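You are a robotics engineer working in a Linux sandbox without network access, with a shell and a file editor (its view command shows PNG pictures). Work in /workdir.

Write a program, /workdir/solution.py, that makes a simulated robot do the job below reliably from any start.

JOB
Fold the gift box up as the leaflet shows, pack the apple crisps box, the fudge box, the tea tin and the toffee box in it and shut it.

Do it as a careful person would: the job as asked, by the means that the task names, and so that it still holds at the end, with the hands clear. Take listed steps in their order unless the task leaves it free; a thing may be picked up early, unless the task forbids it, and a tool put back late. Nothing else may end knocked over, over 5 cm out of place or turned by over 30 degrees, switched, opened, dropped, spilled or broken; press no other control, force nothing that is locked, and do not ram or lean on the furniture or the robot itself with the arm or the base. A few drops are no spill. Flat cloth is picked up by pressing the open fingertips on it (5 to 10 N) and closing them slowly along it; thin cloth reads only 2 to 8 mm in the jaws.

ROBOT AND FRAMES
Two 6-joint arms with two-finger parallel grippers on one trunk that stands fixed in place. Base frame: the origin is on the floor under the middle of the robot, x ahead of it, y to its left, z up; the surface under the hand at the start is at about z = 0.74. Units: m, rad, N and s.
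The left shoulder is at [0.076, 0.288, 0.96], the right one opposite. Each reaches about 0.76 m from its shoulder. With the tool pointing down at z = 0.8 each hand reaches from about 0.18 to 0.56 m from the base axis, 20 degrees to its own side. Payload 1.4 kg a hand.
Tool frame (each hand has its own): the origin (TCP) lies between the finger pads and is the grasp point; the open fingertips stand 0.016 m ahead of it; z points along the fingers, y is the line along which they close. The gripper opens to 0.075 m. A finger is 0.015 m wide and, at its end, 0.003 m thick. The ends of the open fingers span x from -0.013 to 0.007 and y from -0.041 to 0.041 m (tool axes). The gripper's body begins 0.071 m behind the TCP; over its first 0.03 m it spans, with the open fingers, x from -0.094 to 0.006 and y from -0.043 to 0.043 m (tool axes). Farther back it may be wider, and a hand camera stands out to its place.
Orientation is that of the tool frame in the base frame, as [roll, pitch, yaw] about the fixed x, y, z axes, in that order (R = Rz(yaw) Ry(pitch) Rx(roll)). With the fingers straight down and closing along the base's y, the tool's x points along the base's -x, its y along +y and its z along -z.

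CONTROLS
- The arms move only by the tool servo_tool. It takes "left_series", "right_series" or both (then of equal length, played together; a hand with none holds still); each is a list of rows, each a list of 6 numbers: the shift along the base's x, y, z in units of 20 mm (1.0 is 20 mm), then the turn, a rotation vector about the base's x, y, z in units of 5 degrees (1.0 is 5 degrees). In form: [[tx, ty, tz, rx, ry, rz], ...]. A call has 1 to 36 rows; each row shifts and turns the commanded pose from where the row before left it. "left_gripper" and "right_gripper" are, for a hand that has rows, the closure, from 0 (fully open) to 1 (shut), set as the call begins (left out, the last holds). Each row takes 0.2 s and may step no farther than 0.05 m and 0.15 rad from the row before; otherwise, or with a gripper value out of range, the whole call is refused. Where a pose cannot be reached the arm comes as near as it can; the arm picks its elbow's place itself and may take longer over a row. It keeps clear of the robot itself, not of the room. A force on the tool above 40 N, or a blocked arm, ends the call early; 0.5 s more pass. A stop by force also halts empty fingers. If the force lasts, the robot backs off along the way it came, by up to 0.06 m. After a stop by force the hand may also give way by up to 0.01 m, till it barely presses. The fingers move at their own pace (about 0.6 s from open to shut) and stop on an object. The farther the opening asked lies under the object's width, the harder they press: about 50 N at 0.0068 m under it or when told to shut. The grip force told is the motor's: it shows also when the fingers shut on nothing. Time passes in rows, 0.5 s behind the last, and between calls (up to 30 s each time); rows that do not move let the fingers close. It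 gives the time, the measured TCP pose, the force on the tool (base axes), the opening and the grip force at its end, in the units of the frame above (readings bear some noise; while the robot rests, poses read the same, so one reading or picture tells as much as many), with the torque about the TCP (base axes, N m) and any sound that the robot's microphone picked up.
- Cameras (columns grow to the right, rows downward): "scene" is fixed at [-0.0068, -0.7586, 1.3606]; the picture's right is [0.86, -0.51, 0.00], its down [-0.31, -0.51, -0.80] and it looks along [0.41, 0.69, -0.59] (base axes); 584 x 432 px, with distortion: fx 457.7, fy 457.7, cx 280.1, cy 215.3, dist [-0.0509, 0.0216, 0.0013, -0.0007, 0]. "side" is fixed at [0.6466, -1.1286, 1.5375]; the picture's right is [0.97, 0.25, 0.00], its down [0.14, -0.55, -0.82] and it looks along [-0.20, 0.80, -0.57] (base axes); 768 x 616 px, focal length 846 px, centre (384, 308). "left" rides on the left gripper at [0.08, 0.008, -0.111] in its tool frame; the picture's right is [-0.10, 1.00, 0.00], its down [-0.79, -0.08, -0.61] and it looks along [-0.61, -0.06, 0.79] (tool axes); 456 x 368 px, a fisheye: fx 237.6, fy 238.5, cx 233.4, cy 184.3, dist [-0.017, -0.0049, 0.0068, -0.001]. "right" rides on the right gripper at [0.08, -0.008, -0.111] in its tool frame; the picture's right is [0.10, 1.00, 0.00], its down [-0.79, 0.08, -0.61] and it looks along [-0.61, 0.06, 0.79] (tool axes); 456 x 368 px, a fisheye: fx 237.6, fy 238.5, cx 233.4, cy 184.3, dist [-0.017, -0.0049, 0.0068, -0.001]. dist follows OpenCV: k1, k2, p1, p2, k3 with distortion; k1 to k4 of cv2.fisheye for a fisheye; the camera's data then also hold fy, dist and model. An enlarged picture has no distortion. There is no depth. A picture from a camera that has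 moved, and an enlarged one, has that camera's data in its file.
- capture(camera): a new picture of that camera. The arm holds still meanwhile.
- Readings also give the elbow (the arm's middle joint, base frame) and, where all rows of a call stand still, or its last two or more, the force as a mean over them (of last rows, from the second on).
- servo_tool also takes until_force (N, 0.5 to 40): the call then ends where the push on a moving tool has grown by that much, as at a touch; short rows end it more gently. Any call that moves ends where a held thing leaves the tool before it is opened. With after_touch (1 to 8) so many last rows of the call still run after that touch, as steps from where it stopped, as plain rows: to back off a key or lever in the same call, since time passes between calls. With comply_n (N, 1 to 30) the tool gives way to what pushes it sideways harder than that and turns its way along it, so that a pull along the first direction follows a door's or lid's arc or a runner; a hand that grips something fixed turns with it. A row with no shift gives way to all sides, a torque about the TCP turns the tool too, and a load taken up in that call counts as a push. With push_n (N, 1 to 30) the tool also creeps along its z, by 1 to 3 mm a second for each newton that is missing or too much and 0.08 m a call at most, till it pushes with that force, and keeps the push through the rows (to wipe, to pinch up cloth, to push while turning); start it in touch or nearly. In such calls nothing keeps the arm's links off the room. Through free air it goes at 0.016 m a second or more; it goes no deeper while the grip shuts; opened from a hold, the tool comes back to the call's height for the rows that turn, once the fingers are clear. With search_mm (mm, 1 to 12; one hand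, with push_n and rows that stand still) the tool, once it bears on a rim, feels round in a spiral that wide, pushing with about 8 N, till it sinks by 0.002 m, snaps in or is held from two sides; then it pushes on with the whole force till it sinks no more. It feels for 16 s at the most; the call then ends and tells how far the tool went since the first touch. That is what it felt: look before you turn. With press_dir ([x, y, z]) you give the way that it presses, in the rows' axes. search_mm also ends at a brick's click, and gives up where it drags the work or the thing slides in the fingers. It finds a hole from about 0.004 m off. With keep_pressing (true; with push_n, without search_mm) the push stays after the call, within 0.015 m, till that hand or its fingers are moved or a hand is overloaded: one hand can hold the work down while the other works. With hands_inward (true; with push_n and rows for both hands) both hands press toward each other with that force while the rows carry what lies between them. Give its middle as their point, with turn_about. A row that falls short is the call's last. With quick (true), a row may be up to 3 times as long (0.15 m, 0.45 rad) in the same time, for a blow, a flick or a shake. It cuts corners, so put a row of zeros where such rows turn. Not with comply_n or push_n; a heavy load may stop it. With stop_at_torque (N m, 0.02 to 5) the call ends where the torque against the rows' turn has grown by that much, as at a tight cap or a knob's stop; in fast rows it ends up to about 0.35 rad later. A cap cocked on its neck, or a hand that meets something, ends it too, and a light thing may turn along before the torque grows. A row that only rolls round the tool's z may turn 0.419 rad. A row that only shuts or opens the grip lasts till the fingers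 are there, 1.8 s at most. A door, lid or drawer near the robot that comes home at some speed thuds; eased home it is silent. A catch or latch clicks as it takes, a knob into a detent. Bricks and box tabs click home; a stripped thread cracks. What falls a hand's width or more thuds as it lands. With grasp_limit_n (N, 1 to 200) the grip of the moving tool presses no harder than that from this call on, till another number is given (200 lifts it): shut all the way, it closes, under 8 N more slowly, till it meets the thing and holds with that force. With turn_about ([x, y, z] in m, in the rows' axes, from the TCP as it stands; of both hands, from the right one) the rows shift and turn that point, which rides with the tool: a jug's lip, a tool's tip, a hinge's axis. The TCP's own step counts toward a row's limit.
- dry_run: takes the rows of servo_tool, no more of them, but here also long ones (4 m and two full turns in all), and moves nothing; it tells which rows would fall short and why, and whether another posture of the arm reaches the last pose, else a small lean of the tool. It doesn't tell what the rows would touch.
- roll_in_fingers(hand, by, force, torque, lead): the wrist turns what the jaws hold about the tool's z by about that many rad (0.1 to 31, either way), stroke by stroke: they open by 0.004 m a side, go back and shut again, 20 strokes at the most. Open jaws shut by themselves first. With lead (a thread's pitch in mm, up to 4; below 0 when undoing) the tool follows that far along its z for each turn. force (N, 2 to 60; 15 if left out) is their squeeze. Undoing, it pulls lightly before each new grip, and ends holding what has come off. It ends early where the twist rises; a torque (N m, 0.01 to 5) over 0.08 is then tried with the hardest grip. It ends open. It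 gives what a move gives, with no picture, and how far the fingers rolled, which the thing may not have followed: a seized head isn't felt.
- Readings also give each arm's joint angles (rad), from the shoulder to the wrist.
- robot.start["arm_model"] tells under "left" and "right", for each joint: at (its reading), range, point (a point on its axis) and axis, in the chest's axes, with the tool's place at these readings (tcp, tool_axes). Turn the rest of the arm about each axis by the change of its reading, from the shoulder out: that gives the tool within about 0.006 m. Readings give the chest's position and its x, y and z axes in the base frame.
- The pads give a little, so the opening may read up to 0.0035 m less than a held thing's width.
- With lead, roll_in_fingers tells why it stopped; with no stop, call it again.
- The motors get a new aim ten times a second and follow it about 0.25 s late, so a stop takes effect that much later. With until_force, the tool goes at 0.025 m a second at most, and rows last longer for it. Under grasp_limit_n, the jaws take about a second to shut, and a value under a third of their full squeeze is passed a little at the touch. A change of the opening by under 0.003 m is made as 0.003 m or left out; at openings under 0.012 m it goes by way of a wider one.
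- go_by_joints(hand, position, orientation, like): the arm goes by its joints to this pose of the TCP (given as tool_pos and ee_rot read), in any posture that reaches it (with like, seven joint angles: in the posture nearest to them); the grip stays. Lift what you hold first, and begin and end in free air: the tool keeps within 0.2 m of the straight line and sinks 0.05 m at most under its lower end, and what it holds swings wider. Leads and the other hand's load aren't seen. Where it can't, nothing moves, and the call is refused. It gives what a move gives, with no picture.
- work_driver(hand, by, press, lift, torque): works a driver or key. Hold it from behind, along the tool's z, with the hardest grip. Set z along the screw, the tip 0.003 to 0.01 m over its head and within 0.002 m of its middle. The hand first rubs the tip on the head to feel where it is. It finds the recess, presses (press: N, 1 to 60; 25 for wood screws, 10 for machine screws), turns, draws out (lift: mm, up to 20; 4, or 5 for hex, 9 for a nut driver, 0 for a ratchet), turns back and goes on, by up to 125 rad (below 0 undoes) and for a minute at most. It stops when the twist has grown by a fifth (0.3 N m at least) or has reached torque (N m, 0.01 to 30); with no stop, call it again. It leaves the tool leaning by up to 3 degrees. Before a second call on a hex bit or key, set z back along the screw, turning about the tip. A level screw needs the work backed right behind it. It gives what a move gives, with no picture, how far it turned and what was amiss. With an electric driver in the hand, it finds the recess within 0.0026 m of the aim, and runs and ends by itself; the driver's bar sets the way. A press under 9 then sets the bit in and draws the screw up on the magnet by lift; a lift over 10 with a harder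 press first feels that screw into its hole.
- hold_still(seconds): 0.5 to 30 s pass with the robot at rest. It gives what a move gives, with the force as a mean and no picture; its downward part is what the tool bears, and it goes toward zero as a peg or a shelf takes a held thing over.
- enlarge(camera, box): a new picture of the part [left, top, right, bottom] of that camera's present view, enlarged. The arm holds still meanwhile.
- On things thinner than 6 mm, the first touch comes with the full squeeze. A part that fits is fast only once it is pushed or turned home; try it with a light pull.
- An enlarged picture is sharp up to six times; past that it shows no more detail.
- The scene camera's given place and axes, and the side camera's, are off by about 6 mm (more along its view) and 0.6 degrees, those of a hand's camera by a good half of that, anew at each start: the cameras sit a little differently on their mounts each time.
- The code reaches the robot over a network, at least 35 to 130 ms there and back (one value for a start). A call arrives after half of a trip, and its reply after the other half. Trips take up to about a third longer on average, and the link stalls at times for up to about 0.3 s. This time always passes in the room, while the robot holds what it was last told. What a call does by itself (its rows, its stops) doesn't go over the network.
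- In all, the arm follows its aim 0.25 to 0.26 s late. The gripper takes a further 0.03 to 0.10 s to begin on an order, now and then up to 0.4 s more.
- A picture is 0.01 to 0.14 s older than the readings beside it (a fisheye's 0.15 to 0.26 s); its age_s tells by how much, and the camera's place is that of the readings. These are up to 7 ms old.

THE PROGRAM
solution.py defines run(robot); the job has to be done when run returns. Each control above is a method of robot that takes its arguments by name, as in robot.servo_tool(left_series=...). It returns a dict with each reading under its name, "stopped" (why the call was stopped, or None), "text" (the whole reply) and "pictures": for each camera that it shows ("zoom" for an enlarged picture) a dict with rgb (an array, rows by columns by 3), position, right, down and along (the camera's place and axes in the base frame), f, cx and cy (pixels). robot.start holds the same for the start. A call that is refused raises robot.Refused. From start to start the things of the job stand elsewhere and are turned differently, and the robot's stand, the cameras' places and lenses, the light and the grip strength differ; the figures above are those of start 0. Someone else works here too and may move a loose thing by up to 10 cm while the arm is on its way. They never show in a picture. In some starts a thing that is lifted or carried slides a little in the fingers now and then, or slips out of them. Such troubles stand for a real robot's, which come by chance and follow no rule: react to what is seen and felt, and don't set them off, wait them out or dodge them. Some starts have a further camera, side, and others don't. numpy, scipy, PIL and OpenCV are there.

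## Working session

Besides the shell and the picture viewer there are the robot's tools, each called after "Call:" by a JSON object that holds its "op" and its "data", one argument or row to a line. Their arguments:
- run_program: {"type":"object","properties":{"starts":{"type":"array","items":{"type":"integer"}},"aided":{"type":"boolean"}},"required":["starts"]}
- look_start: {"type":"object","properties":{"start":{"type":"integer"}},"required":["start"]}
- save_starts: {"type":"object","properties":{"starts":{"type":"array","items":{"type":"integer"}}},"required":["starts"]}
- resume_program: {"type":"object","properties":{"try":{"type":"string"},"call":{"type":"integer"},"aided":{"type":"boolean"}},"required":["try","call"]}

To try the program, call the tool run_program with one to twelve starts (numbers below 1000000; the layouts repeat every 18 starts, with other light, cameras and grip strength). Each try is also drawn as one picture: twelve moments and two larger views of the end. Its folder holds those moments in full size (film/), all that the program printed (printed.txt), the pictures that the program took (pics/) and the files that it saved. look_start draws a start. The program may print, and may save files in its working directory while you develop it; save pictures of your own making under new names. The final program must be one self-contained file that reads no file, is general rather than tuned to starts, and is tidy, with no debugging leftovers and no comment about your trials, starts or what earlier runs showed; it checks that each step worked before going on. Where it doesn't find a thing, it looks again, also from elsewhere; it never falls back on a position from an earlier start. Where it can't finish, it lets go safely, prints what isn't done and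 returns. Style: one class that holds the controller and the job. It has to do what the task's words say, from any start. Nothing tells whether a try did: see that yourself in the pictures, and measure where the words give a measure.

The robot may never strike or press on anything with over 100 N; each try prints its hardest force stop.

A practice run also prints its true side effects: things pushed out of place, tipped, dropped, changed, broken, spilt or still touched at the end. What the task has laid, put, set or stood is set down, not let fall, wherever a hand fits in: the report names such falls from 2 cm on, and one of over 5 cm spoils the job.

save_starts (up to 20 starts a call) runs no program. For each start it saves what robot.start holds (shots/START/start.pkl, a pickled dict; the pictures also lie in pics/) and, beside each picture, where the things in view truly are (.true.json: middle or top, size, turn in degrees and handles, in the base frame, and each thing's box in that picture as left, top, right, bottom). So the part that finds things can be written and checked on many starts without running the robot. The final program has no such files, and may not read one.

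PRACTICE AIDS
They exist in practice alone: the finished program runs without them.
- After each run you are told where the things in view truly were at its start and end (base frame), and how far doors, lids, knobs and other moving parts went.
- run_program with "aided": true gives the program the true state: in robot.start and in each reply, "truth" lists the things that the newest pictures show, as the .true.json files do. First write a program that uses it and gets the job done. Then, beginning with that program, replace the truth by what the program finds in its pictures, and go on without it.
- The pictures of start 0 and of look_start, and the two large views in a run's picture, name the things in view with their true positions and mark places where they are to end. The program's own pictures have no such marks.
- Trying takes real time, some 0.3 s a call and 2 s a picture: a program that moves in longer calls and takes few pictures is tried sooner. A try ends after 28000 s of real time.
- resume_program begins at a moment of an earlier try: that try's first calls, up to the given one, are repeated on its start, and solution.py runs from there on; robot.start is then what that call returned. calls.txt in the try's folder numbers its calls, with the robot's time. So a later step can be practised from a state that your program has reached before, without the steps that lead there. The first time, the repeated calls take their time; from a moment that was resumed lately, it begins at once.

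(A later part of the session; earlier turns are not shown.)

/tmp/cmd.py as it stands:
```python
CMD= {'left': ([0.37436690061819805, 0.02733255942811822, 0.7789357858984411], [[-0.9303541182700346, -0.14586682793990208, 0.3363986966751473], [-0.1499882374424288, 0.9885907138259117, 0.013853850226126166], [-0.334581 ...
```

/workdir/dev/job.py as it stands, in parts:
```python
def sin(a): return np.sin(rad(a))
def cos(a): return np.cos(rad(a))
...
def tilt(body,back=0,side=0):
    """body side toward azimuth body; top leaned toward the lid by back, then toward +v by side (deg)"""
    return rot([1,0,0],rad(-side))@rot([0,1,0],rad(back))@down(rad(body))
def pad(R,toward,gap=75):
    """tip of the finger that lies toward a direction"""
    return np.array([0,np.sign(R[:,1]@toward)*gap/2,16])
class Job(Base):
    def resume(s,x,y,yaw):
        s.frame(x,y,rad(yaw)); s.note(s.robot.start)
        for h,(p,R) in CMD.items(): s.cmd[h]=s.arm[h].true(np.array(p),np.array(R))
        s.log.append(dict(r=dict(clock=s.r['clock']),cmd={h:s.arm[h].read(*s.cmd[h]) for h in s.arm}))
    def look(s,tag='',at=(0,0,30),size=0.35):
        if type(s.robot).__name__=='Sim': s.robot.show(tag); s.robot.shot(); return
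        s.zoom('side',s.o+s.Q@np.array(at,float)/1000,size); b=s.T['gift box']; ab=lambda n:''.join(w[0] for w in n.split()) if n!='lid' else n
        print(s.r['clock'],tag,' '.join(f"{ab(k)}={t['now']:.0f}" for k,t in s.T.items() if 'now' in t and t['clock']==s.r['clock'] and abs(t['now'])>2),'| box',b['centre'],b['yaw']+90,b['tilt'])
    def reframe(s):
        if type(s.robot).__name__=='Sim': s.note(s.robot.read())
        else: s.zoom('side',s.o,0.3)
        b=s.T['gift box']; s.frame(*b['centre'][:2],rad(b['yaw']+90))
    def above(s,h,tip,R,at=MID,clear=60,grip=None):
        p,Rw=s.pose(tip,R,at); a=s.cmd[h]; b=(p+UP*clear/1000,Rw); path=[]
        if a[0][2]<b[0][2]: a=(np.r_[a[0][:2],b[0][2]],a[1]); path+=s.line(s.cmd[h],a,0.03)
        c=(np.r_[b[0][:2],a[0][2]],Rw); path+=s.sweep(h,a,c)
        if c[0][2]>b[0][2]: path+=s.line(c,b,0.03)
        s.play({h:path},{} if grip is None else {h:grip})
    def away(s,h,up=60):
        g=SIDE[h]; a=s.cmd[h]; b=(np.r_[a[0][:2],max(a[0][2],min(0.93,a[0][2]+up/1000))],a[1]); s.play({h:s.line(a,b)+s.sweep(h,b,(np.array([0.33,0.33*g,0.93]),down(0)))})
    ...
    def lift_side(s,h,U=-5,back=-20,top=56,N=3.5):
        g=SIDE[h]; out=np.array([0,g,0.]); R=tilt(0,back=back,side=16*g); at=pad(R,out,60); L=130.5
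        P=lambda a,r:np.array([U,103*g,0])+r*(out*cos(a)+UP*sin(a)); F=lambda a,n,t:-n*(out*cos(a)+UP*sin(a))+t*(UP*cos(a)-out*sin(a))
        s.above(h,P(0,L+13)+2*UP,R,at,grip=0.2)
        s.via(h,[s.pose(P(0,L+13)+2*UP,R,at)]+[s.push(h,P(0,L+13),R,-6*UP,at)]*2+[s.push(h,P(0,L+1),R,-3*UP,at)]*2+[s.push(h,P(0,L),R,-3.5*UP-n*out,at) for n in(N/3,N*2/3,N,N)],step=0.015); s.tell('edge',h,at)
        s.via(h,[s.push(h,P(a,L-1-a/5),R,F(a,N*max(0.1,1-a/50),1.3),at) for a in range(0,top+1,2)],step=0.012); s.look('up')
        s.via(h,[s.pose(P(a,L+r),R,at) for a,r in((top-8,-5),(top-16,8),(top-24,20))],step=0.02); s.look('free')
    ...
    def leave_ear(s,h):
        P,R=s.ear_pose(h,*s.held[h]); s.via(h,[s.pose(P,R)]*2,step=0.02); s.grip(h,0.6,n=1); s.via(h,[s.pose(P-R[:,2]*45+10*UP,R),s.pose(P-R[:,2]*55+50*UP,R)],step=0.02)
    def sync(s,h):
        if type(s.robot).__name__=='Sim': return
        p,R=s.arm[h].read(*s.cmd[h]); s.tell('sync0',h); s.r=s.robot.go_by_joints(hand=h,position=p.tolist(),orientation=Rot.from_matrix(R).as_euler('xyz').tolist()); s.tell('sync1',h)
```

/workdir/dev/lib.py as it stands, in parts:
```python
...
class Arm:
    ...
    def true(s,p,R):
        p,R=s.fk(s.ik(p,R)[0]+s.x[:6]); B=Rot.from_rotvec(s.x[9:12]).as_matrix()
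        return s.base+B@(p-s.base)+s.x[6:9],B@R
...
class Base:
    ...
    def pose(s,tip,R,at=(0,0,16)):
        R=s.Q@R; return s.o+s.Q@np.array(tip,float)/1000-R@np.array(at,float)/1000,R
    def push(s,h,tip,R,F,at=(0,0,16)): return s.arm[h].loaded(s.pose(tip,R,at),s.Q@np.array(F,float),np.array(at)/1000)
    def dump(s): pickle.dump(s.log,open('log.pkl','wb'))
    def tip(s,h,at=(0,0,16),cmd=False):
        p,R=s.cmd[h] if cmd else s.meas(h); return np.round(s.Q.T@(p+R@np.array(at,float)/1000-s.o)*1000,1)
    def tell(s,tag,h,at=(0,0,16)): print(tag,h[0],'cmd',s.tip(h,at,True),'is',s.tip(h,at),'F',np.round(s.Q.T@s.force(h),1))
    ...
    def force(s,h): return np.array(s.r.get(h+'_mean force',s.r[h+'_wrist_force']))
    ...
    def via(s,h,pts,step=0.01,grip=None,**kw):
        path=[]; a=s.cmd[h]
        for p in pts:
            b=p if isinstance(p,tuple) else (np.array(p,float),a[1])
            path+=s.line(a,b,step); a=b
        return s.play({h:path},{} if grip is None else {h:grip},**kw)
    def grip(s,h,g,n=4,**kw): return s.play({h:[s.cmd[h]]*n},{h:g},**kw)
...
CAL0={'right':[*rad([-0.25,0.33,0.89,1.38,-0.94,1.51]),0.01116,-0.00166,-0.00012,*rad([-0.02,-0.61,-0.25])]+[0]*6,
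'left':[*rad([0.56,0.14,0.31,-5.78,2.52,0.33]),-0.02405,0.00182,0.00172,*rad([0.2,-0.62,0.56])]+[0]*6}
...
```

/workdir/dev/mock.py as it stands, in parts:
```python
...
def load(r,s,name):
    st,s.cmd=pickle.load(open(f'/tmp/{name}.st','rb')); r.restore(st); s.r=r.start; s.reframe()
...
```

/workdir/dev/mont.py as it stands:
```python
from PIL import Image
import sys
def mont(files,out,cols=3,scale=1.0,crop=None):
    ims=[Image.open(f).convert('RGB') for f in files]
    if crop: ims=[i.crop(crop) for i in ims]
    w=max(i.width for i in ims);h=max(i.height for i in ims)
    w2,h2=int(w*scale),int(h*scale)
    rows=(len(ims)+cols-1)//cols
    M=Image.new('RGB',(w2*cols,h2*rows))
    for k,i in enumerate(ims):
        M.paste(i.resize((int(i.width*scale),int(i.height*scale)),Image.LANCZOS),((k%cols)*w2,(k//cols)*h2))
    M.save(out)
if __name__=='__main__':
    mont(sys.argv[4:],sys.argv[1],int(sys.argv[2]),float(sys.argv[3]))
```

```bash
cd /workdir; cat dev/e26.py dev/e27.py dev/mk.sh dev/last.sh; ls runs/034_start0/pics | tail -30; tail -45 runs/034_start0/calls.txt | cut -c1-200
```

```text
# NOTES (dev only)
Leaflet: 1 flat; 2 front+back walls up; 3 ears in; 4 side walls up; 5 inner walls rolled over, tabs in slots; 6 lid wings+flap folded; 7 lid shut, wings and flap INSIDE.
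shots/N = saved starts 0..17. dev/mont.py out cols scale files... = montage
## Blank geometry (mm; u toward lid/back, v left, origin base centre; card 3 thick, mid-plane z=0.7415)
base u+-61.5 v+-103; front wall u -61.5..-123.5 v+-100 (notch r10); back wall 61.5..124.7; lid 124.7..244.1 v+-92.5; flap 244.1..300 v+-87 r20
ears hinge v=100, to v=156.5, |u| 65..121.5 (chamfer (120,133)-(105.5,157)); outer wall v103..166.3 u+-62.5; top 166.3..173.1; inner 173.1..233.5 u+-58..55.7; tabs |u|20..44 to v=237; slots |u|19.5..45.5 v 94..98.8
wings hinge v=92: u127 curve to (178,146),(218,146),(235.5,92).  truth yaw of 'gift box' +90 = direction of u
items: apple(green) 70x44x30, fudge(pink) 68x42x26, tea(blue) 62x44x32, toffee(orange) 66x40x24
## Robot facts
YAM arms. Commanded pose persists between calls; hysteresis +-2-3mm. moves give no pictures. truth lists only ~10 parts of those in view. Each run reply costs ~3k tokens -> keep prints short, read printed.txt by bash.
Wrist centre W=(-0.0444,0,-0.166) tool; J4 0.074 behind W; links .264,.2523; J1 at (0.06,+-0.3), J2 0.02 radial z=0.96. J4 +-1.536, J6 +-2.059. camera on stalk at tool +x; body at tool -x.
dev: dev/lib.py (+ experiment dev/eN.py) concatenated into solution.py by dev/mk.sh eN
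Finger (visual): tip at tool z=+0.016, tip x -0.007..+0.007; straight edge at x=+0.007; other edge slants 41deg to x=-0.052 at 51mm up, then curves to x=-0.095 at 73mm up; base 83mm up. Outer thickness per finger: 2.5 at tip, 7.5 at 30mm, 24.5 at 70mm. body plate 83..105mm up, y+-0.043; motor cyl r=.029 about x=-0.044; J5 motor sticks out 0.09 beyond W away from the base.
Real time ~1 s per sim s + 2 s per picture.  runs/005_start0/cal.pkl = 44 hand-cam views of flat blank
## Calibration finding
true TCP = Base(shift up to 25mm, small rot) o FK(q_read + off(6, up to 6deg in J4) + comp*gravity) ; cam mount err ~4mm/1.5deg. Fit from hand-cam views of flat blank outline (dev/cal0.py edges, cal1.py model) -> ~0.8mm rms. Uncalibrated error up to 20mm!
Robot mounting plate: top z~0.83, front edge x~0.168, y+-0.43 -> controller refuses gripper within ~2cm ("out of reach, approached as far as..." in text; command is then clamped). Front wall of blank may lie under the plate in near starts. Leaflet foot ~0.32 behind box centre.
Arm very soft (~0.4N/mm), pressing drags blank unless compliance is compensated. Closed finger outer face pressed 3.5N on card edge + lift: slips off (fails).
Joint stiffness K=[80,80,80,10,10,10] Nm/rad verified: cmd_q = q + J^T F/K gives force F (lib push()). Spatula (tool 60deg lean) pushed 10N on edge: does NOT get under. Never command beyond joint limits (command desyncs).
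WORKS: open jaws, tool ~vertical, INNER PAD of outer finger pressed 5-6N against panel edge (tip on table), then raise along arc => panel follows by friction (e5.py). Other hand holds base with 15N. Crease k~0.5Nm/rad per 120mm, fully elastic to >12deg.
Springback (ear,start0): set ~ 0.6*(max-12deg) (57->26,85->44,109->58,127->69,145->80,162->90), no creep. ~1.45 Nm/rad per m crease.
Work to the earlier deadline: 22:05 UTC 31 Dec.
## Plan
0 find blank, calibrate, clear items. 1 back ears set 90 on table. 2 raise back wall by ear handle. 3 front wall overfold, front ears. 4 side walls roll over. 5 pack. 6 wings, flap, lid.
def run(robot,cal=CAL0):
    s=Job(robot,cal); s.resume(.378,-.045,10); s.held={'left':(63,-36)}; s.sync('right')
    s.take_ear('right',63,-12); s.tell('taken','right'); s.leave_ear('left'); s.away('left'); s.sync('left'); s.look('left'); s.swing('right',95,13); s.tell('held','right'); s.look('held'); s.reframe(); s.dump()
    s.lift_side('left'); s.reframe(); s.dump()
    if s.T['left outer wall']['now']>12: s.roll('left')
    s.dump()
def run(robot,cal=CAL0):
    s=Job(robot,cal); s.resume(.387,-.062,10); s.held={'right':(88,-40)}; s.tell('B','left'); print(s.r['left_opening'],s.r['left_grip_force'])
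    def st(tag):
        s.look(tag,(-20,90,40),0.22); print('    ',s.r['left_opening'],s.r['left_grip_force'],s.tip('left'),s.tip('right'))
    P=s.tip('left'); R=tilt(0,back=-20); s.via('left',[s.push('left',P,R,[0,0,-5])]*2); s.leave_ear('right'); st('A off')
    R2=tilt(90,0,-15); t=pad(R2,[-1,0,0],40); s.above('right',[-85,-65,45],R2,t,grip=1-40/75,clear=45); s.via('right',[s.pose([-85,-65,45],R2,t)])
    s.grip('left',1,grasp_limit_n=6); st('loose')
    for f in(2,4):
        s.via('right',[s.push('right',[-62,-65,45],R2,[f,0,0],t)]*3); st('push%d'%f)
    s.via('left',[s.push('left',P,R,[0,0,-12])]*3); st('down12')
    s.grip('left',1,grasp_limit_n=18); s.via('left',[s.push('left',P,R,[0,0,-22])]*3); st('down22'); s.grip('left',1,grasp_limit_n=200); st('tight'); s.dump()
    s.via('left',[s.push('left',P,R,[0,0,-3])]*2); s.grip('left',0.6); st('open'); s.dump()
#!/bin/bash
# mk.sh eN [run call]  -> solution.py ; with run+call, embeds the commanded poses at that call as CMD
cd /workdir
python3 - "$2" "$3" > /tmp/cmd.py <<'EOF2'
import sys,pickle
run,call=sys.argv[1:3]
if run:
    t=[float(l.split()[1]) for l in open(f'runs/{run}/calls.txt') if l.split()[0]==call][0]
    L=[l for l in pickle.load(open(f'runs/{run}/log.pkl','rb')) if l['r']['clock']<=t+0.06]
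    print('CMD=',{h:(v[0].tolist(),v[1].tolist()) for h,v in L[-1]['cmd'].items()})
else: print('CMD={}')
EOF2
cat dev/lib.py /tmp/cmd.py dev/job.py dev/$1.py > solution.py; python3 -m py_compile solution.py
#!/bin/bash
# usage: last.sh cols scale [glob]
cd /workdir; d=$(ls -d runs/* | tail -1); echo $d; date; python3 dev/mont.py pics/m.png $1 $2 $d/pics/${3:-*_zoom}.png
239_zoom.json
239_zoom.png
242_zoom.json
242_zoom.png
243_zoom.json
243_zoom.png
247_zoom.json
247_zoom.png
249_zoom.json
249_zoom.png
250_zoom.json
250_zoom.png
254_zoom.json
254_zoom.png
256_zoom.json
256_zoom.png
258_zoom.json
258_zoom.png
260_zoom.json
260_zoom.png
262_zoom.json
262_zoom.png
264_zoom.json
264_zoom.png
266_zoom.json
266_zoom.png
268_zoom.json
268_zoom.png
270_zoom.json
270_zoom.png
180 313.1 s enlarge
181 315.9 s servo_tool
182 318.7 s servo_tool
183 318.8 s enlarge
184 318.9 s enlarge
185 319.7 s go_by_joints
186 322.3 s servo_tool
187 324.1 s servo_tool
188 325.7 s servo_tool
189 327.5 s servo_tool
190 328.5 s servo_tool
191 330.3 s servo_tool
192 332.9 s servo_tool
193 333.7 s go_by_joints
194 333.8 s capture
195 333.9 s enlarge
196 337.7 s servo_tool
197 337.8 s enlarge
198 337.9 s enlarge
199 340.3 s servo_tool
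200 343.9 s servo_tool
201 350.5 s servo_tool
202 350.6 s enlarge
203 352.4 s servo_tool
204 352.5 s enlarge
205 352.6 s enlarge
206 354.0 s servo_tool
207 358.4 s servo_tool
208 358.5 s enlarge
209 362.5 s servo_tool
210 362.6 s enlarge
211 363.6 s servo_tool
212 363.6 s enlarge
213 365.2 s servo_tool
214 365.2 s enlarge
215 366.2 s servo_tool
216 366.3 s enlarge
217 368.3 s servo_tool
218 368.4 s enlarge
219 369.6 s servo_tool
220 369.7 s enlarge
221 370.7 s servo_tool
222 370.8 s enlarge
223 372.2 s servo_tool
224 372.2 s enlarge
```

```bash
cd /workdir && cat runs/034_start0/printed.txt | cut -c1-220; python3 - <<'E'
import json
d=json.load(open('shots/0/pics/000_side.true.json'))
d=d if isinstance(d,list) else d.get('things',d)
for t in d:
    print(json.dumps(t)[:420])
E
```

```text
sync0 r cmd [ -96.8 -272.3  174. ] is [ -80.3 -268.4  178.5] F [-0.5  0.3 -0.5]
sync1 r cmd [ -96.8 -272.3  174. ] is [ -96.2 -272.2  173.5] F [ 4.9 -0.8  0.6]
taken r cmd [  45.8 -101.6   47.7] is [  44.  -101.9   48.5] F [-2.2 -0.3  0.6]
sync0 l cmd [ 17.8 377.6 174. ] is [ 18.6 381.3 175.7] F [-2.1 -0.4 -0.3]
sync1 l cmd [ 17.8 377.6 174. ] is [ 18.7 377.8 174.8] F [ 2.3 -0.6  0.1]
333.7 left bw=64 fw=84 rbe=90 rfe=79 | box [0.379, -0.046, 0.741] 9.0 0
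tamed right 333.7 9
held r cmd [ -49.1 -118.9  -18. ] is [  24.8 -102.7   35.2] F [-4.9  0.7 20.6]
337.7 held bw=85 fw=84 rbe=89 rfe=79 | box [0.379, -0.045, 0.742] 9.0 0
edge l cmd [ -7.9 219.5   0.4] is [-11.8 240.7   1.5] F [-1.4  6.2 10. ]
350.5 up low=46 lfe=75 lwt=11 liw=11 rbe=90 rfe=79 | box [0.382, -0.046, 0.742] 9.0 0
352.4 free low=17 bw=85 rbe=90 rfe=79 | box [0.382, -0.046, 0.742] 9.0 1
74 l cmd [ -3.3 130.  112.1] is [ -5.9 134.  107.8] F [ 0.3  1.6 -0.8]
358.4 roll low=69 lfe=83 lwt=7 liw=6 rbe=90 rfe=79 | box [0.383, -0.047, 0.743] 10.0 1
f90 l cmd [-14.   65.8  51.1] is [-6.  61.2 68.2] F [-1.1  4.3  8.4]
362.5 roll lbe=100 low=91 lfe=100 lwt=62 liw=29 rbe=90 rfe=79 | box [0.383, -0.047, 0.741] 10.0 0
363.6 f105 lbe=100 low=91 lfe=98 lwt=56 liw=46 rbe=90 rfe=79 | box [0.383, -0.047, 0.742] 10.0 0
365.2 f120 lbe=91 low=90 lfe=95 lwt=50 liw=69 rbe=90 rfe=79 | box [0.382, -0.048, 0.742] 10.0 0
366.2 f135 lbe=90 low=90 lfe=93 lwt=43 liw=91 rbe=91 rfe=79 | box [0.382, -0.048, 0.741] 10.0 0
TEXT 368.3 ['stopped in row 2 (left hand): the held thing left the tool; the commanded pose is now the measured one']
STOP 368.3 stopped in row 2 (left hand): the held thing left the tool; the commanded pose is now the measured one
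368.3 f150 lbe=89 low=89 lfe=89 lwt=37 liw=106 rbe=91 rfe=79 | box [0.385, -0.047, 0.743] 12.0 1
369.6 f165 lbe=90 low=90 lfe=89 lwt=40 liw=113 rbe=93 rfe=79 | box [0.387, -0.062, 0.742] 10.0 0
370.7 f178 lbe=90 low=90 lfe=90 lwt=46 liw=120 rbe=93 rfe=79 | box [0.387, -0.062, 0.742] 10.0 0
372.2 shut lbe=90 low=90 lfe=90 lwt=53 liw=124 rbe=93 rfe=79 | box [0.387, -0.062, 0.742] 10.0 0
{"name": "gift box", "centre": [0.342, -0.112, 0.741], "size": [0.206, 0.123, 0.003], "yaw": -74.0, "tilt": 0, "foot_top_z": [0.74, 0.743], "box": [313, 302, 399, 383]}
{"name": "apple crisps box", "centre": [0.467, 0.264, 0.755], "size": [0.07, 0.044, 0.03], "yaw": 56.0, "tilt": 0, "foot_top_z": [0.74, 0.77], "box": [453, 212, 497, 246]}
{"name": "gift box inside", "top": [0.346, -0.111, 0.743], "size": [0.162, 0.096], "yaw": -74.0}
{"name": "fudge box", "centre": [0.469, 0.147, 0.753], "size": [0.068, 0.042, 0.026], "yaw": 85.0, "tilt": 0, "foot_top_z": [0.74, 0.766], "box": [449, 244, 482, 279]}
{"name": "tea tin", "centre": [0.338, -0.477, 0.756], "size": [0.062, 0.044, 0.032], "yaw": -158.0, "tilt": 0, "foot_top_z": [0.74, 0.772], "box": [244, 482, 298, 528]}
{"name": "toffee box", "centre": [0.572, -0.274, 0.752], "size": [0.066, 0.04, 0.024], "yaw": 176.0, "tilt": 0, "foot_top_z": [0.74, 0.764], "box": [459, 408, 515, 450]}
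{"name": "gift box left wall top", "centre": [0.296, 0.052, 0.741], "moves": "turns", "axis": [0.96, 0.27, 0.0], "pivot": [0.297, 0.048, 0.741], "now": 0.0, "shut_open": [90.0, 0.0], "box": [323, 280, 391, 282]}
{"name": "gift box left inner wall", "centre": [0.287, 0.085, 0.741], "handles": [[0.281, 0.107, 0.741]], "moves": "turns", "axis": [0.96, 0.27, 0.0], "pivot": [0.295, 0.055, 0.741], "now": 0.0, "shut_open": [90.0, 0.0], "box": [323, 261, 391, 280]}
{"name": "gift box left outer wall", "centre": [0.306, 0.018, 0.741], "moves": "turns", "axis": [0.96, 0.27, 0.0], "pivot": [0.314, -0.012, 0.741], "now": 0.0, "shut_open": [90.0, 0.0], "box": [319, 282, 394, 303]}
{"name": "gift box left back ear", "centre": [0.396, 0.036, 0.741], "handles": [[0.386, 0.056, 0.741]], "moves": "turns", "axis": [0.96, 0.27, 0.0], "pivot": [0.405, 0.01, 0.741], "now": 0.0, "shut_open": [90.0, 0.0], "box": [395, 284, 430, 303]}
{"name": "gift box left front ear", "centre": [0.219, -0.014, 0.741], "handles": [[0.217, 0.009, 0.741]], "moves": "turns", "axis": [0.96, 0.27, 0.0], "pivot": [0.225, -0.041, 0.741], "now": -0.0, "shut_open": [90.0, 0.0], "box": [283, 285, 319, 305]}
{"name": "gift box right front ear", "centre": [0.287, -0.259, 0.741], "handles": [[0.297, -0.279, 0.741]], "moves": "turns", "axis": [-0.96, -0.27, 0.0], "pivot": [0.278, -0.233, 0.741], "now": -0.0, "shut_open": [90.0, 0.0], "box": [272, 381, 312, 409]}
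{"name": "gift box right outer wall", "centre": [0.378, -0.242, 0.741], "moves": "turns", "axis": [-0.96, -0.27, 0.0], "pivot": [0.369, -0.211, 0.741], "now": 0.0, "shut_open": [90.0, 0.0], "box": [311, 381, 400, 413]}
{"name": "gift box left lid wing", "centre": [0.489, 0.049, 0.741], "handles": [[0.496, 0.074, 0.741]], "moves": "turns", "axis": [0.96, 0.27, 0.0], "pivot": [0.493, 0.026, 0.741], "now": 0.0, "shut_open": [90.0, 0.0], "box": [434, 287, 500, 306]}
{"name": "gift box right wall top", "centre": [0.387, -0.275, 0.741], "moves": "turns", "axis": [-0.96, -0.27, 0.0], "pivot": [0.386, -0.272, 0.741], "now": 0.0, "shut_open": [90.0, 0.0], "box": [313, 410, 398, 414]}
{"name": "gift box back wall", "centre": [0.431, -0.087, 0.741], "moves": "turns", "axis": [0.27, -0.96, 0.0], "pivot": [0.401, -0.095, 0.741], "now": -0.0, "shut_open": [90.0, 0.0], "box": [394, 303, 441, 381]}
```

```bash
cd /workdir && ls runs/034_start0/pics | grep zoom.png | tr '\n' ' '; ls runs/035_start0/pics | grep zoom.png | tr '\n' ' '; cat runs/035_start0/printed.txt | cut -c1-200; python3 dev/mont.py pics/m.png 4 0.5 $(ls runs/034_start0/pics/*_zoom.png | tail -12)
```

```text
228_zoom.png 239_zoom.png 242_zoom.png 243_zoom.png 247_zoom.png 249_zoom.png 250_zoom.png 254_zoom.png 256_zoom.png 258_zoom.png 260_zoom.png 262_zoom.png 264_zoom.png 266_zoom.png 268_zoom.png 270_zoom.png 271_zoom.png 278_zoom.png 282_zoom.png 284_zoom.png 286_zoom.png 288_zoom.png 291_zoom.png 293_zoom.png 296_zoom.png B l cmd [ 1.9 78.1 30.4] is [-5.2 97.8 29.5] F [-0.9  0.4  4.8]
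0.0096 46.1
378.4 A off liw=121 low=90 lwt=59 lfe=90 lbe=90 fw=82 | box [0.397, -0.061, 0.742] 12.0 0
     0.0084 41.1 [ 1.2 99.9 29.1] [ 68.7 -85.3 180.6]
385.2 loose liw=120 low=90 lwt=60 rbe=86 lfe=90 lbe=90 rfe=79 fw=82 | box [0.395, -0.062, 0.741] 11.0 0
     0.0088 8.5 [ 0.6 99.6 28.8] [  9.4 -44.6 102.6]
TEXT 386.9 ['right hand out of reach, approached as far as the arm can: row 5 (row 5: the arm would meet the other arm; short by 0.003 m and 0.0 rad)']
386.9 push2 liw=119 low=90 lwt=60 rbe=86 lfe=90 lbe=90 fw=82 bw=86 | box [0.395, -0.062, 0.742] 11.0 0
     0.0088 7.9 [ 0.4 99.6 28.8] [ 44.2 -42.  104.7]
TEXT 387.9 ['right hand out of reach, approached as far as the arm can: row 2 (row 2: the arm would meet the other arm; short by 0.008 m and 0.035 rad)']
387.9 push4 liw=119 low=90 lwt=60 rbe=86 lfe=90 lbe=90 rfe=79 bw=86 | box [0.395, -0.062, 0.741] 11.0 0
     0.0088 8.1 [ 0.4 99.6 28.8] [ 40.4 -45.8  96.3]
389.6 down12 liw=119 low=90 lwt=61 rbe=86 lfe=90 lbe=90 rfe=79 bw=86 | box [0.395, -0.062, 0.741] 11.0 0
     0.0088 8.5 [  0.1 100.3  28.4] [ 40.3 -45.8  96.1]
392.9 down22 liw=119 low=90 lwt=61 rbe=86 lfe=90 lbe=90 rfe=79 bw=86 | box [0.395, -0.062, 0.742] 11.0 0
     0.0088 18.8 [ -0.8 103.   27.5] [ 40.3 -45.8  96.2]
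394.4 tight liw=119 low=90 lwt=61 rbe=86 lfe=90 lbe=90 rfe=79 bw=86 | box [0.395, -0.062, 0.741] 11.0 0
     0.008 50.2 [ -0.7 102.8  27.7] [ 40.2 -45.8  96.2]
TEXT 396.4 ['left hand out of reach, approached as far as the arm can: row 7 (row 7: the arm would meet the other arm; short by 0.009 m and 0.035 rad)']
398.0 open liw=108 low=89 lwt=48 rbe=86 lfe=89 lbe=89 fw=82 bw=80 | box [0.388, -0.053, 0.741] 11.0 0
     0.0304 0.4 [ -8. 100.  23.] [ 40.2 -45.7  96.2]
```

View /workdir/pics/m.png

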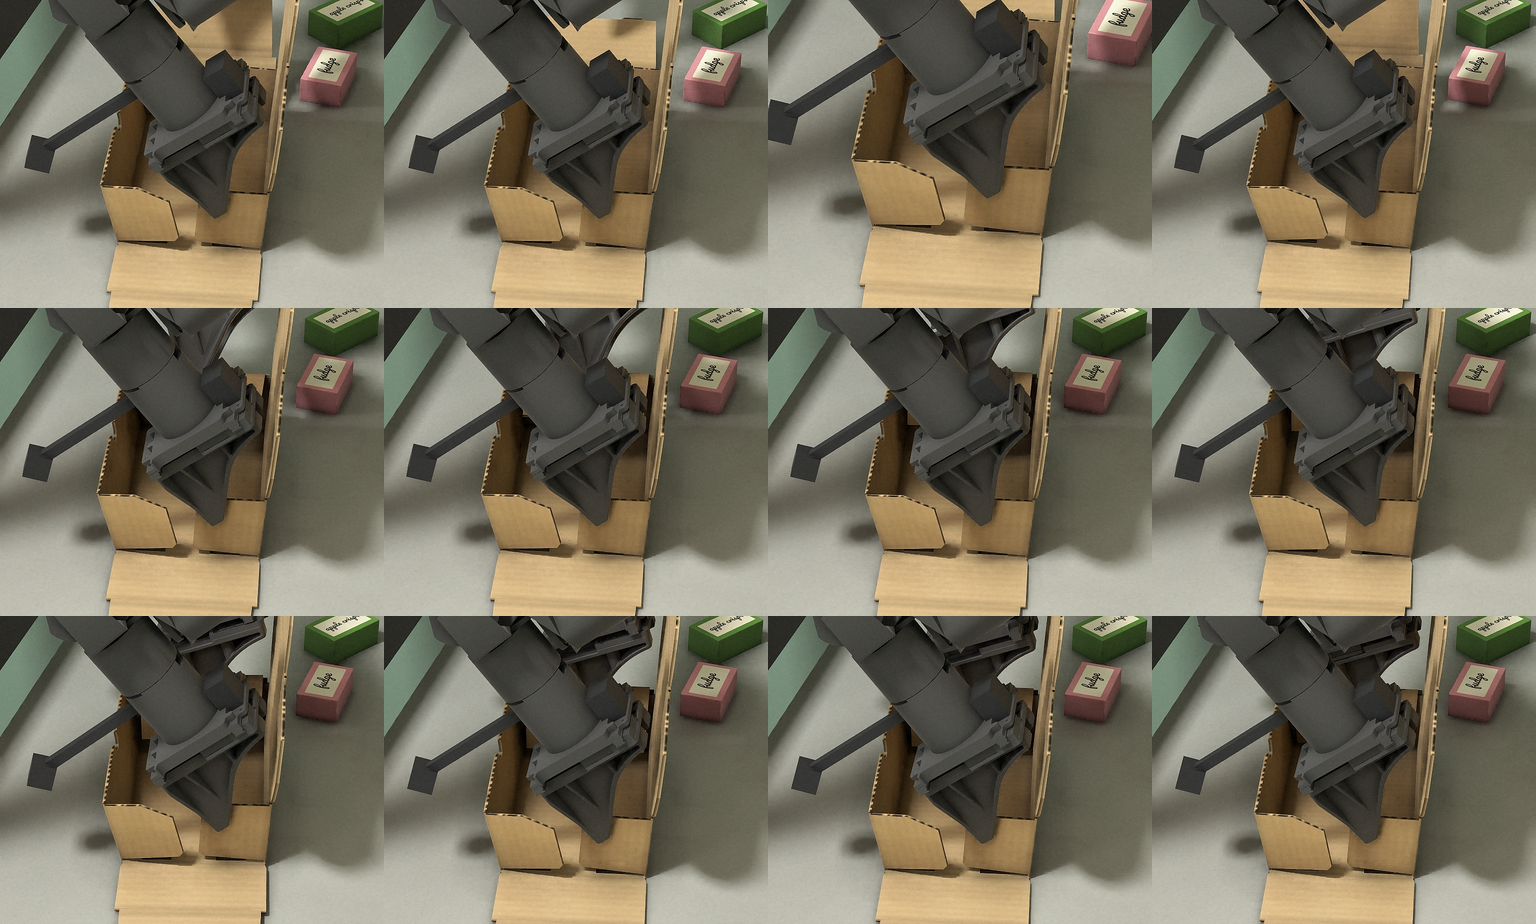

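```bash
cd /workdir
cat > dev/e28.py <<'E'
def run(robot,cal=CAL0):
    s=Job(robot,cal); s.resume(.379,-.045,9); s.held={'right':(90,-42)}; h='left'; g=1
    R=tilt(0,back=-36); P=lambda z,d=0:np.array([9,g*(100+d),z])
    def st(tag):
        s.look(tag,(0,60,30),0.3); print('    ',s.r[h+'_opening'],s.r[h+'_grip_force'],s.tip(h),np.round(s.Q.T@s.force(h),1))
    s.above(h,P(28,6)-R[:,2]*45,R,grip=0.35,clear=25); s.via(h,[s.pose(P(28,6),R)]*2+[s.pose(P(28,2),R)],step=0.015); st('open')
    s.grip(h,1,n=5,grasp_limit_n=10); st('light')
    for f,z in((8,22),(14,16),(20,12)):
        s.via(h,[s.push(h,P(z),R,[0,0,-f])]*4,step=0.012); st('down%d'%f)
    s.grip(h,1,n=3,grasp_limit_n=200); z=s.tip(h)[2]; s.via(h,[s.push(h,P(z),R,[0,0,-13])]*2); st('tight'); s.dump()
    s.leave_ear('right'); s.away('right'); s.sync('right'); st('alone'); s.reframe(); s.dump()
E
bash dev/mk.sh e28 034_start0 198
```

```text
(no output)
```

Call:
{"op": "resume_program", "data": {
  "try": "034_start0",
  "call": 198,
  "aided": true
}}

```text
start 0: the program ran to its end; ended at 364 s after 22 calls; force stops 0; side effects: gift box is still touched; gift box left front ear is still touched; gift box left back ear is still touched; gift box left side is still touched; gift box left dust is still touched; picture: runs/036_start0/film.png
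truly, at the start (base frame, m): gift box middle [0.342, -0.112, 0.741], turned -74.0 degrees; apple crisps box middle [0.467, 0.264, 0.755], turned 56.0 degrees; gift box inside top [0.346, -0.111, 0.743], turned -74.0 degrees; fudge box middle [0.469, 0.147, 0.753], turned 85.0 degrees; tea tin middle [0.338, -0.477, 0.756], turned -158.0 degrees; toffee box middle [0.572, -0.274, 0.752], turned 176.0 degrees; gift box left wall top middle [0.296, 0.052, 0.741], turned to 0.0 degrees (shut 90.0, open 0.0); gift box left inner wall middle [0.287, 0.085, 0.741], turned to 0.0 degrees (shut 90.0, open 0.0); gift box left outer wall middle [0.306, 0.018, 0.741], turned to 0.0 degrees (shut 90.0, open 0.0); gift box left back ear middle [0.396, 0.036, 0.741], turned to 0.0 degrees (shut 90.0, open 0.0); gift box left front ear middle [0.219, -0.014, 0.741], turned to -0.0 degrees (shut 90.0, open 0.0); gift box right front ear middle [0.287, -0.259, 0.741], turned to -0.0 degrees (shut 90.0, open 0.0); gift box right outer wall middle [0.378, -0.242, 0.741], turned to 0.0 degrees (shut 90.0, open 0.0); gift box left lid wing middle [0.489, 0.049, 0.741], turned to 0.0 degrees (shut 90.0, open 0.0); gift box right wall top middle [0.387, -0.275, 0.741], turned to 0.0 degrees (shut 90.0, open 0.0); gift box back wall middle [0.431, -0.087, 0.741], turned to -0.0 degrees (shut 90.0, open 0.0)
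truly, at the end (base frame, m): gift box middle [0.379, -0.047, 0.741], turned -80.0 degrees; apple crisps box middle [0.467, 0.264, 0.755], turned 56.0 degrees; gift box inside top [0.383, -0.046, 0.743], turned -80.0 degrees; fudge box middle [0.469, 0.147, 0.753], turned 85.0 degrees; tea tin middle [0.338, -0.477, 0.756], turned -158.0 degrees; toffee box middle [0.572, -0.274, 0.752], turned 176.0 degrees; gift box left front ear middle [0.328, 0.049, 0.771], turned to 83.4 degrees (shut 90.0, open 0.0); gift box left outer wall middle [0.355, 0.086, 0.741], turned to -0.0 degrees (shut 90.0, open 0.0); gift box left back ear middle [0.395, 0.061, 0.772], turned to 84.2 degrees (shut 90.0, open 0.0); gift box left wall top middle [0.349, 0.121, 0.742], turned to 0.0 degrees (shut 90.0, open 0.0); gift box left inner wall middle [0.343, 0.154, 0.742], turned to 0.0 degrees (shut 90.0, open 0.0); gift box front wall middle [0.319, -0.057, 0.773], turned to 92.1 degrees (shut 90.0, open 0.0); gift box back wall middle [0.44, -0.036, 0.773], turned to 89.5 degrees (shut 90.0, open 0.0); gift box left lid wing middle [0.423, 0.079, 0.865], turned to -2.2 degrees (shut 90.0, open 0.0); gift box lid middle [0.442, -0.035, 0.864], turned to -1.9 degrees (shut 90.0, open 0.0); gift box right back ear middle [0.43, -0.141, 0.772], turned to 86.0 degrees (shut 90.0, open 0.0)
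truly, parts that move: gift box left wall top turns from 90 (shut) to 0 (open) degrees: 0 at the start, 0 to 0 on the way, 0 at the end; gift box left inner wall turns from 90 (shut) to 0 (open) degrees: 0 at the start, 0 to 0 on the way, 0 at the end; gift box left outer wall turns from 90 (shut) to 0 (open) degrees: 0 at the start, 0 to 0 on the way, -0 at the end; gift box left back ear turns from 90 (shut) to 0 (open) degrees: 0 at the start, 0 to 91.6 on the way, 84.2 at the end; gift box left front ear turns from 90 (shut) to 0 (open) degrees: -0 at the start, -0 to 91.5 on the way, 83.4 at the end; gift box right front ear turns from 90 (shut) to 0 (open) degrees: -0 at the start, -0 to 78.7 on the way, 78.7 at the end; gift box right outer wall turns from 90 (shut) to 0 (open) degrees: 0 at the start, 0 to 0.5 on the way, 0 at the end; gift box left lid wing turns from 90 (shut) to 0 (open) degrees: 0 at the start, -2.2 to 0 on the way, -2.2 at the end
342.7 open rbe=89 rfe=79 lfe=70 lbe=87 | box [0.381, -0.045, 0.742] 9.0 0
     0.0484 0.0 [  7.8 103.5  27.8] [-0.8  1.9  0.9]
347.1 light rbe=89 rfe=79 lfe=86 lbe=86 | box [0.381, -0.045, 0.742] 9.0 0
     0.0028 12.0 [  8.4 104.1  27.2] [-0.5  1.   0.2]
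349.2 down8 rbe=89 rfe=79 lfe=92 lbe=92 | box [0.381, -0.045, 0.741] 9.0 0
     0.0028 12.9 [  7.3 100.9  24.5] [-1.5  1.1  9.6]
tamed left 349.2 10
351.1 down14 rbe=90 rfe=79 lfe=83 lbe=84 | box [0.379, -0.046, 0.741] 10.0 0
     0.0036 7.7 [ -0.7 109.1   4.5] [ 1.  -0.5  9.8]
tamed left 351.1 14
353.0 down20 rbe=90 rfe=79 lfe=83 lbe=84 | box [0.379, -0.046, 0.741] 10.0 0
     0.0036 8.7 [ -0.6 111.2   4. ] [-1.4  0.9 20.2]
tamed left 354.2 10
355.6 tight rbe=90 rfe=79 lfe=83 lbe=84 | box [0.379, -0.046, 0.741] 10.0 0
     0.0028 50.5 [  0.4 107.5   4.3] [ 1.9  1.2 16.9]
sync0 r cmd [ -93.  -273.8  174. ] is [ -93.9 -274.1  171.6] F [-3.2  0.7 -1.1]
sync1 r cmd [ -93.  -273.8  174. ] is [ -93.8 -274.7  173.7] F [-4.2  1.4 -1. ]
363.5 alone rbe=86 bw=90 fw=92 lfe=83 lbe=84 llw=-2 | box [0.379, -0.047, 0.741] 10.0 0
     0.0028 50.4 [  0.2 107.3   4.4] [ 1.   1.5 16.6]
```

```bash
cd /workdir && tail -3 runs/036_start0/calls.txt
cat >> dev/job.py <<'E'
    def roll(s,h,U=-5,back=-20,M=0.135,r=46,look=True):
        g=SIDE[h]; R=lambda l:tilt(0,back=back,side=l*g); V=lambda p:np.array([0,p[0]*g,p[1]]); e=lambda a:np.array([cos(a),sin(a)])
        def W(p,l,gap,F): return s.push(h,V(p)+[U,0,0],R(l),V(F),pad(R(0),[0,-g,0],gap))
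        A=lambda a,r=64+r:np.array([103,1.5])+r*e(a)+3*e(a-90); L=lambda t:s.look(t,(0,90*g,40),0.25)
        s.above(h,V(A(8,150))+[U,0,0],R(35),grip=1,clear=70)
        s.via(h,[W(A(8,150),35,0,(0,0))]+[W(A(a,64+r+max(0,40-a)*.6),35,0,1.3*e(a+90)*min(1,a/40)) for a in range(14,75,5)],step=0.015); s.tell('74',h); L('roll')
        B=lambda f:np.array([103-f/180*7,65])+r*e(90+f)+2.5*e(f)
        s.via(h,[W(A(74),35,52,1.3*e(164))]*2+[W(A(a),35,52,1.3*e(a+90)) for a in(80,85,90)]+[W(B(f),35,52,M*1000/r*e(180+f)) for f in range(10,91,10)]+[W(B(90),35,52,M*1000/r*e(270))]*2,grip=1-52/75,step=0.015); s.tell('f90',h,pad(R(0),[0,-g,0],52)); L('roll')
        for f,l,F in((105,30,(-1.2,-3)),(120,24,(-1.5,-3)),(135,17,(-1.8,-3)),(150,10,(-1.8,-3)),(165,4,(-1.2,-3)),(178,0,(-0.5,-3))):
            p=B(f); gap=(104.5-p[0])/cos(l)
            s.via(h,[W(p,l,gap,F)]*2,grip=1-gap/75,step=0.015,grasp_limit_n=200) or s.via(h,[W(p,l,gap,F)]*2); look and L('f%d'%f); print('    ',s.r[h+'_opening'],round(gap),s.tip(h),np.round(s.Q.T@s.force(h),1))
        s.grip(h,1); L('shut'); print(s.r[h+'_opening'])
        s.via(h,[s.pose(s.tip(h),R(0))]*2); s.grip(h,0.6); L('open')
E
cat > dev/e29.py <<'E'
def run(robot,cal=CAL0):
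    s=Job(robot,cal); s.resume(.379,-.047,10); s.lift_side('right'); s.reframe(); s.dump()
    if s.T['right outer wall']['now']>12: s.roll('right')
    s.dump()
E
bash dev/mk.sh e29 036_start0 220
```

```text
218 363.5 s go_by_joints
219 363.6 s enlarge
220 363.7 s enlarge
```

Call:
{"op": "resume_program", "data": {
  "try": "036_start0",
  "call": 220,
  "aided": true
}}

```text
start 0: the program ran to its end; ended at 378 s after 8 calls; force stops 0; side effects: gift box left front ear is still touched; gift box left back ear is still touched; picture: runs/037_start0/film.png
truly, at the start (base frame, m): gift box middle [0.342, -0.112, 0.741], turned -74.0 degrees; apple crisps box middle [0.467, 0.264, 0.755], turned 56.0 degrees; gift box inside top [0.346, -0.111, 0.743], turned -74.0 degrees; fudge box middle [0.469, 0.147, 0.753], turned 85.0 degrees; tea tin middle [0.338, -0.477, 0.756], turned -158.0 degrees; toffee box middle [0.572, -0.274, 0.752], turned 176.0 degrees; gift box left wall top middle [0.296, 0.052, 0.741], turned to 0.0 degrees (shut 90.0, open 0.0); gift box left inner wall middle [0.287, 0.085, 0.741], turned to 0.0 degrees (shut 90.0, open 0.0); gift box left outer wall middle [0.306, 0.018, 0.741], turned to 0.0 degrees (shut 90.0, open 0.0); gift box left back ear middle [0.396, 0.036, 0.741], turned to 0.0 degrees (shut 90.0, open 0.0); gift box left front ear middle [0.219, -0.014, 0.741], turned to -0.0 degrees (shut 90.0, open 0.0); gift box right front ear middle [0.287, -0.259, 0.741], turned to -0.0 degrees (shut 90.0, open 0.0); gift box right outer wall middle [0.378, -0.242, 0.741], turned to 0.0 degrees (shut 90.0, open 0.0); gift box left lid wing middle [0.489, 0.049, 0.741], turned to 0.0 degrees (shut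 90.0, open 0.0); gift box right wall top middle [0.387, -0.275, 0.741], turned to 0.0 degrees (shut 90.0, open 0.0); gift box back wall middle [0.431, -0.087, 0.741], turned to -0.0 degrees (shut 90.0, open 0.0)
truly, at the end (base frame, m): gift box middle [0.379, -0.047, 0.741], turned -80.0 degrees; apple crisps box middle [0.467, 0.264, 0.755], turned 56.0 degrees; gift box inside top [0.383, -0.046, 0.743], turned -80.0 degrees; fudge box middle [0.469, 0.147, 0.753], turned 85.0 degrees; tea tin middle [0.338, -0.477, 0.756], turned -158.0 degrees; toffee box middle [0.572, -0.274, 0.752], turned 176.0 degrees; gift box left front ear middle [0.329, 0.047, 0.771], turned to 87.5 degrees (shut 90.0, open 0.0); gift box left outer wall middle [0.355, 0.086, 0.742], turned to 0.1 degrees (shut 90.0, open 0.0); gift box left back ear middle [0.395, 0.059, 0.772], turned to 88.2 degrees (shut 90.0, open 0.0); gift box left wall top middle [0.349, 0.121, 0.742], turned to 0.0 degrees (shut 90.0, open 0.0); gift box right inner wall middle [0.414, -0.247, 0.745], turned to -1.4 degrees (shut 90.0, open 0.0); gift box left inner wall middle [0.343, 0.155, 0.742], turned to 0.0 degrees (shut 90.0, open 0.0); gift box right wall top middle [0.408, -0.214, 0.742], turned to 7.2 degrees (shut 90.0, open 0.0); gift box front wall middle [0.319, -0.057, 0.773], turned to 91.6 degrees (shut 90.0, open 0.0); gift box right lid wing middle [0.464, -0.149, 0.865], turned to 0.0 degrees (shut 90.0, open 0.0); gift box back wall middle [0.44, -0.036, 0.773], turned to 88.8 degrees (shut 90.0, open 0.0)
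truly, parts that move: gift box left wall top turns from 90 (shut) to 0 (open) degrees: 0 at the start, 0 to 0 on the way, 0 at the end; gift box left inner wall turns from 90 (shut) to 0 (open) degrees: 0 at the start, 0 to 0 on the way, 0 at the end; gift box left outer wall turns from 90 (shut) to 0 (open) degrees: 0 at the start, 0 to 0.1 on the way, 0.1 at the end; gift box left back ear turns from 90 (shut) to 0 (open) degrees: 0 at the start, 0 to 91.6 on the way, 88.2 at the end; gift box left front ear turns from 90 (shut) to 0 (open) degrees: -0 at the start, -0 to 91.5 on the way, 87.5 at the end; gift box right front ear turns from 90 (shut) to 0 (open) degrees: -0 at the start, -0 to 78.9 on the way, 78.9 at the end; gift box right outer wall turns from 90 (shut) to 0 (open) degrees: 0 at the start, 0 to 0.5 on the way, -0 at the end; gift box left lid wing turns from 90 (shut) to 0 (open) degrees: 0 at the start, -2.2 to 0 on the way, -2.2 at the end
edge r cmd [ -20.5 -214.5   -6.9] is [  -7.9 -243.7    1.6] F [-1.4 -4.3  4.7]
376.1 up lfe=87 lbe=88 fw=92 rbe=86 rfe=79 | box [0.379, -0.047, 0.741] 10.0 0
378.1 free lfe=88 lbe=88 fw=92 bw=89 rwt=7 | box [0.379, -0.047, 0.741] 10.0 0
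```

```bash
cd /workdir && python3 dev/mont.py pics/m.png 4 0.5 $(ls $(ls -d runs/* | tail -1)/pics/*_zoom.png | tail -12)
```

```text
(no output)
```

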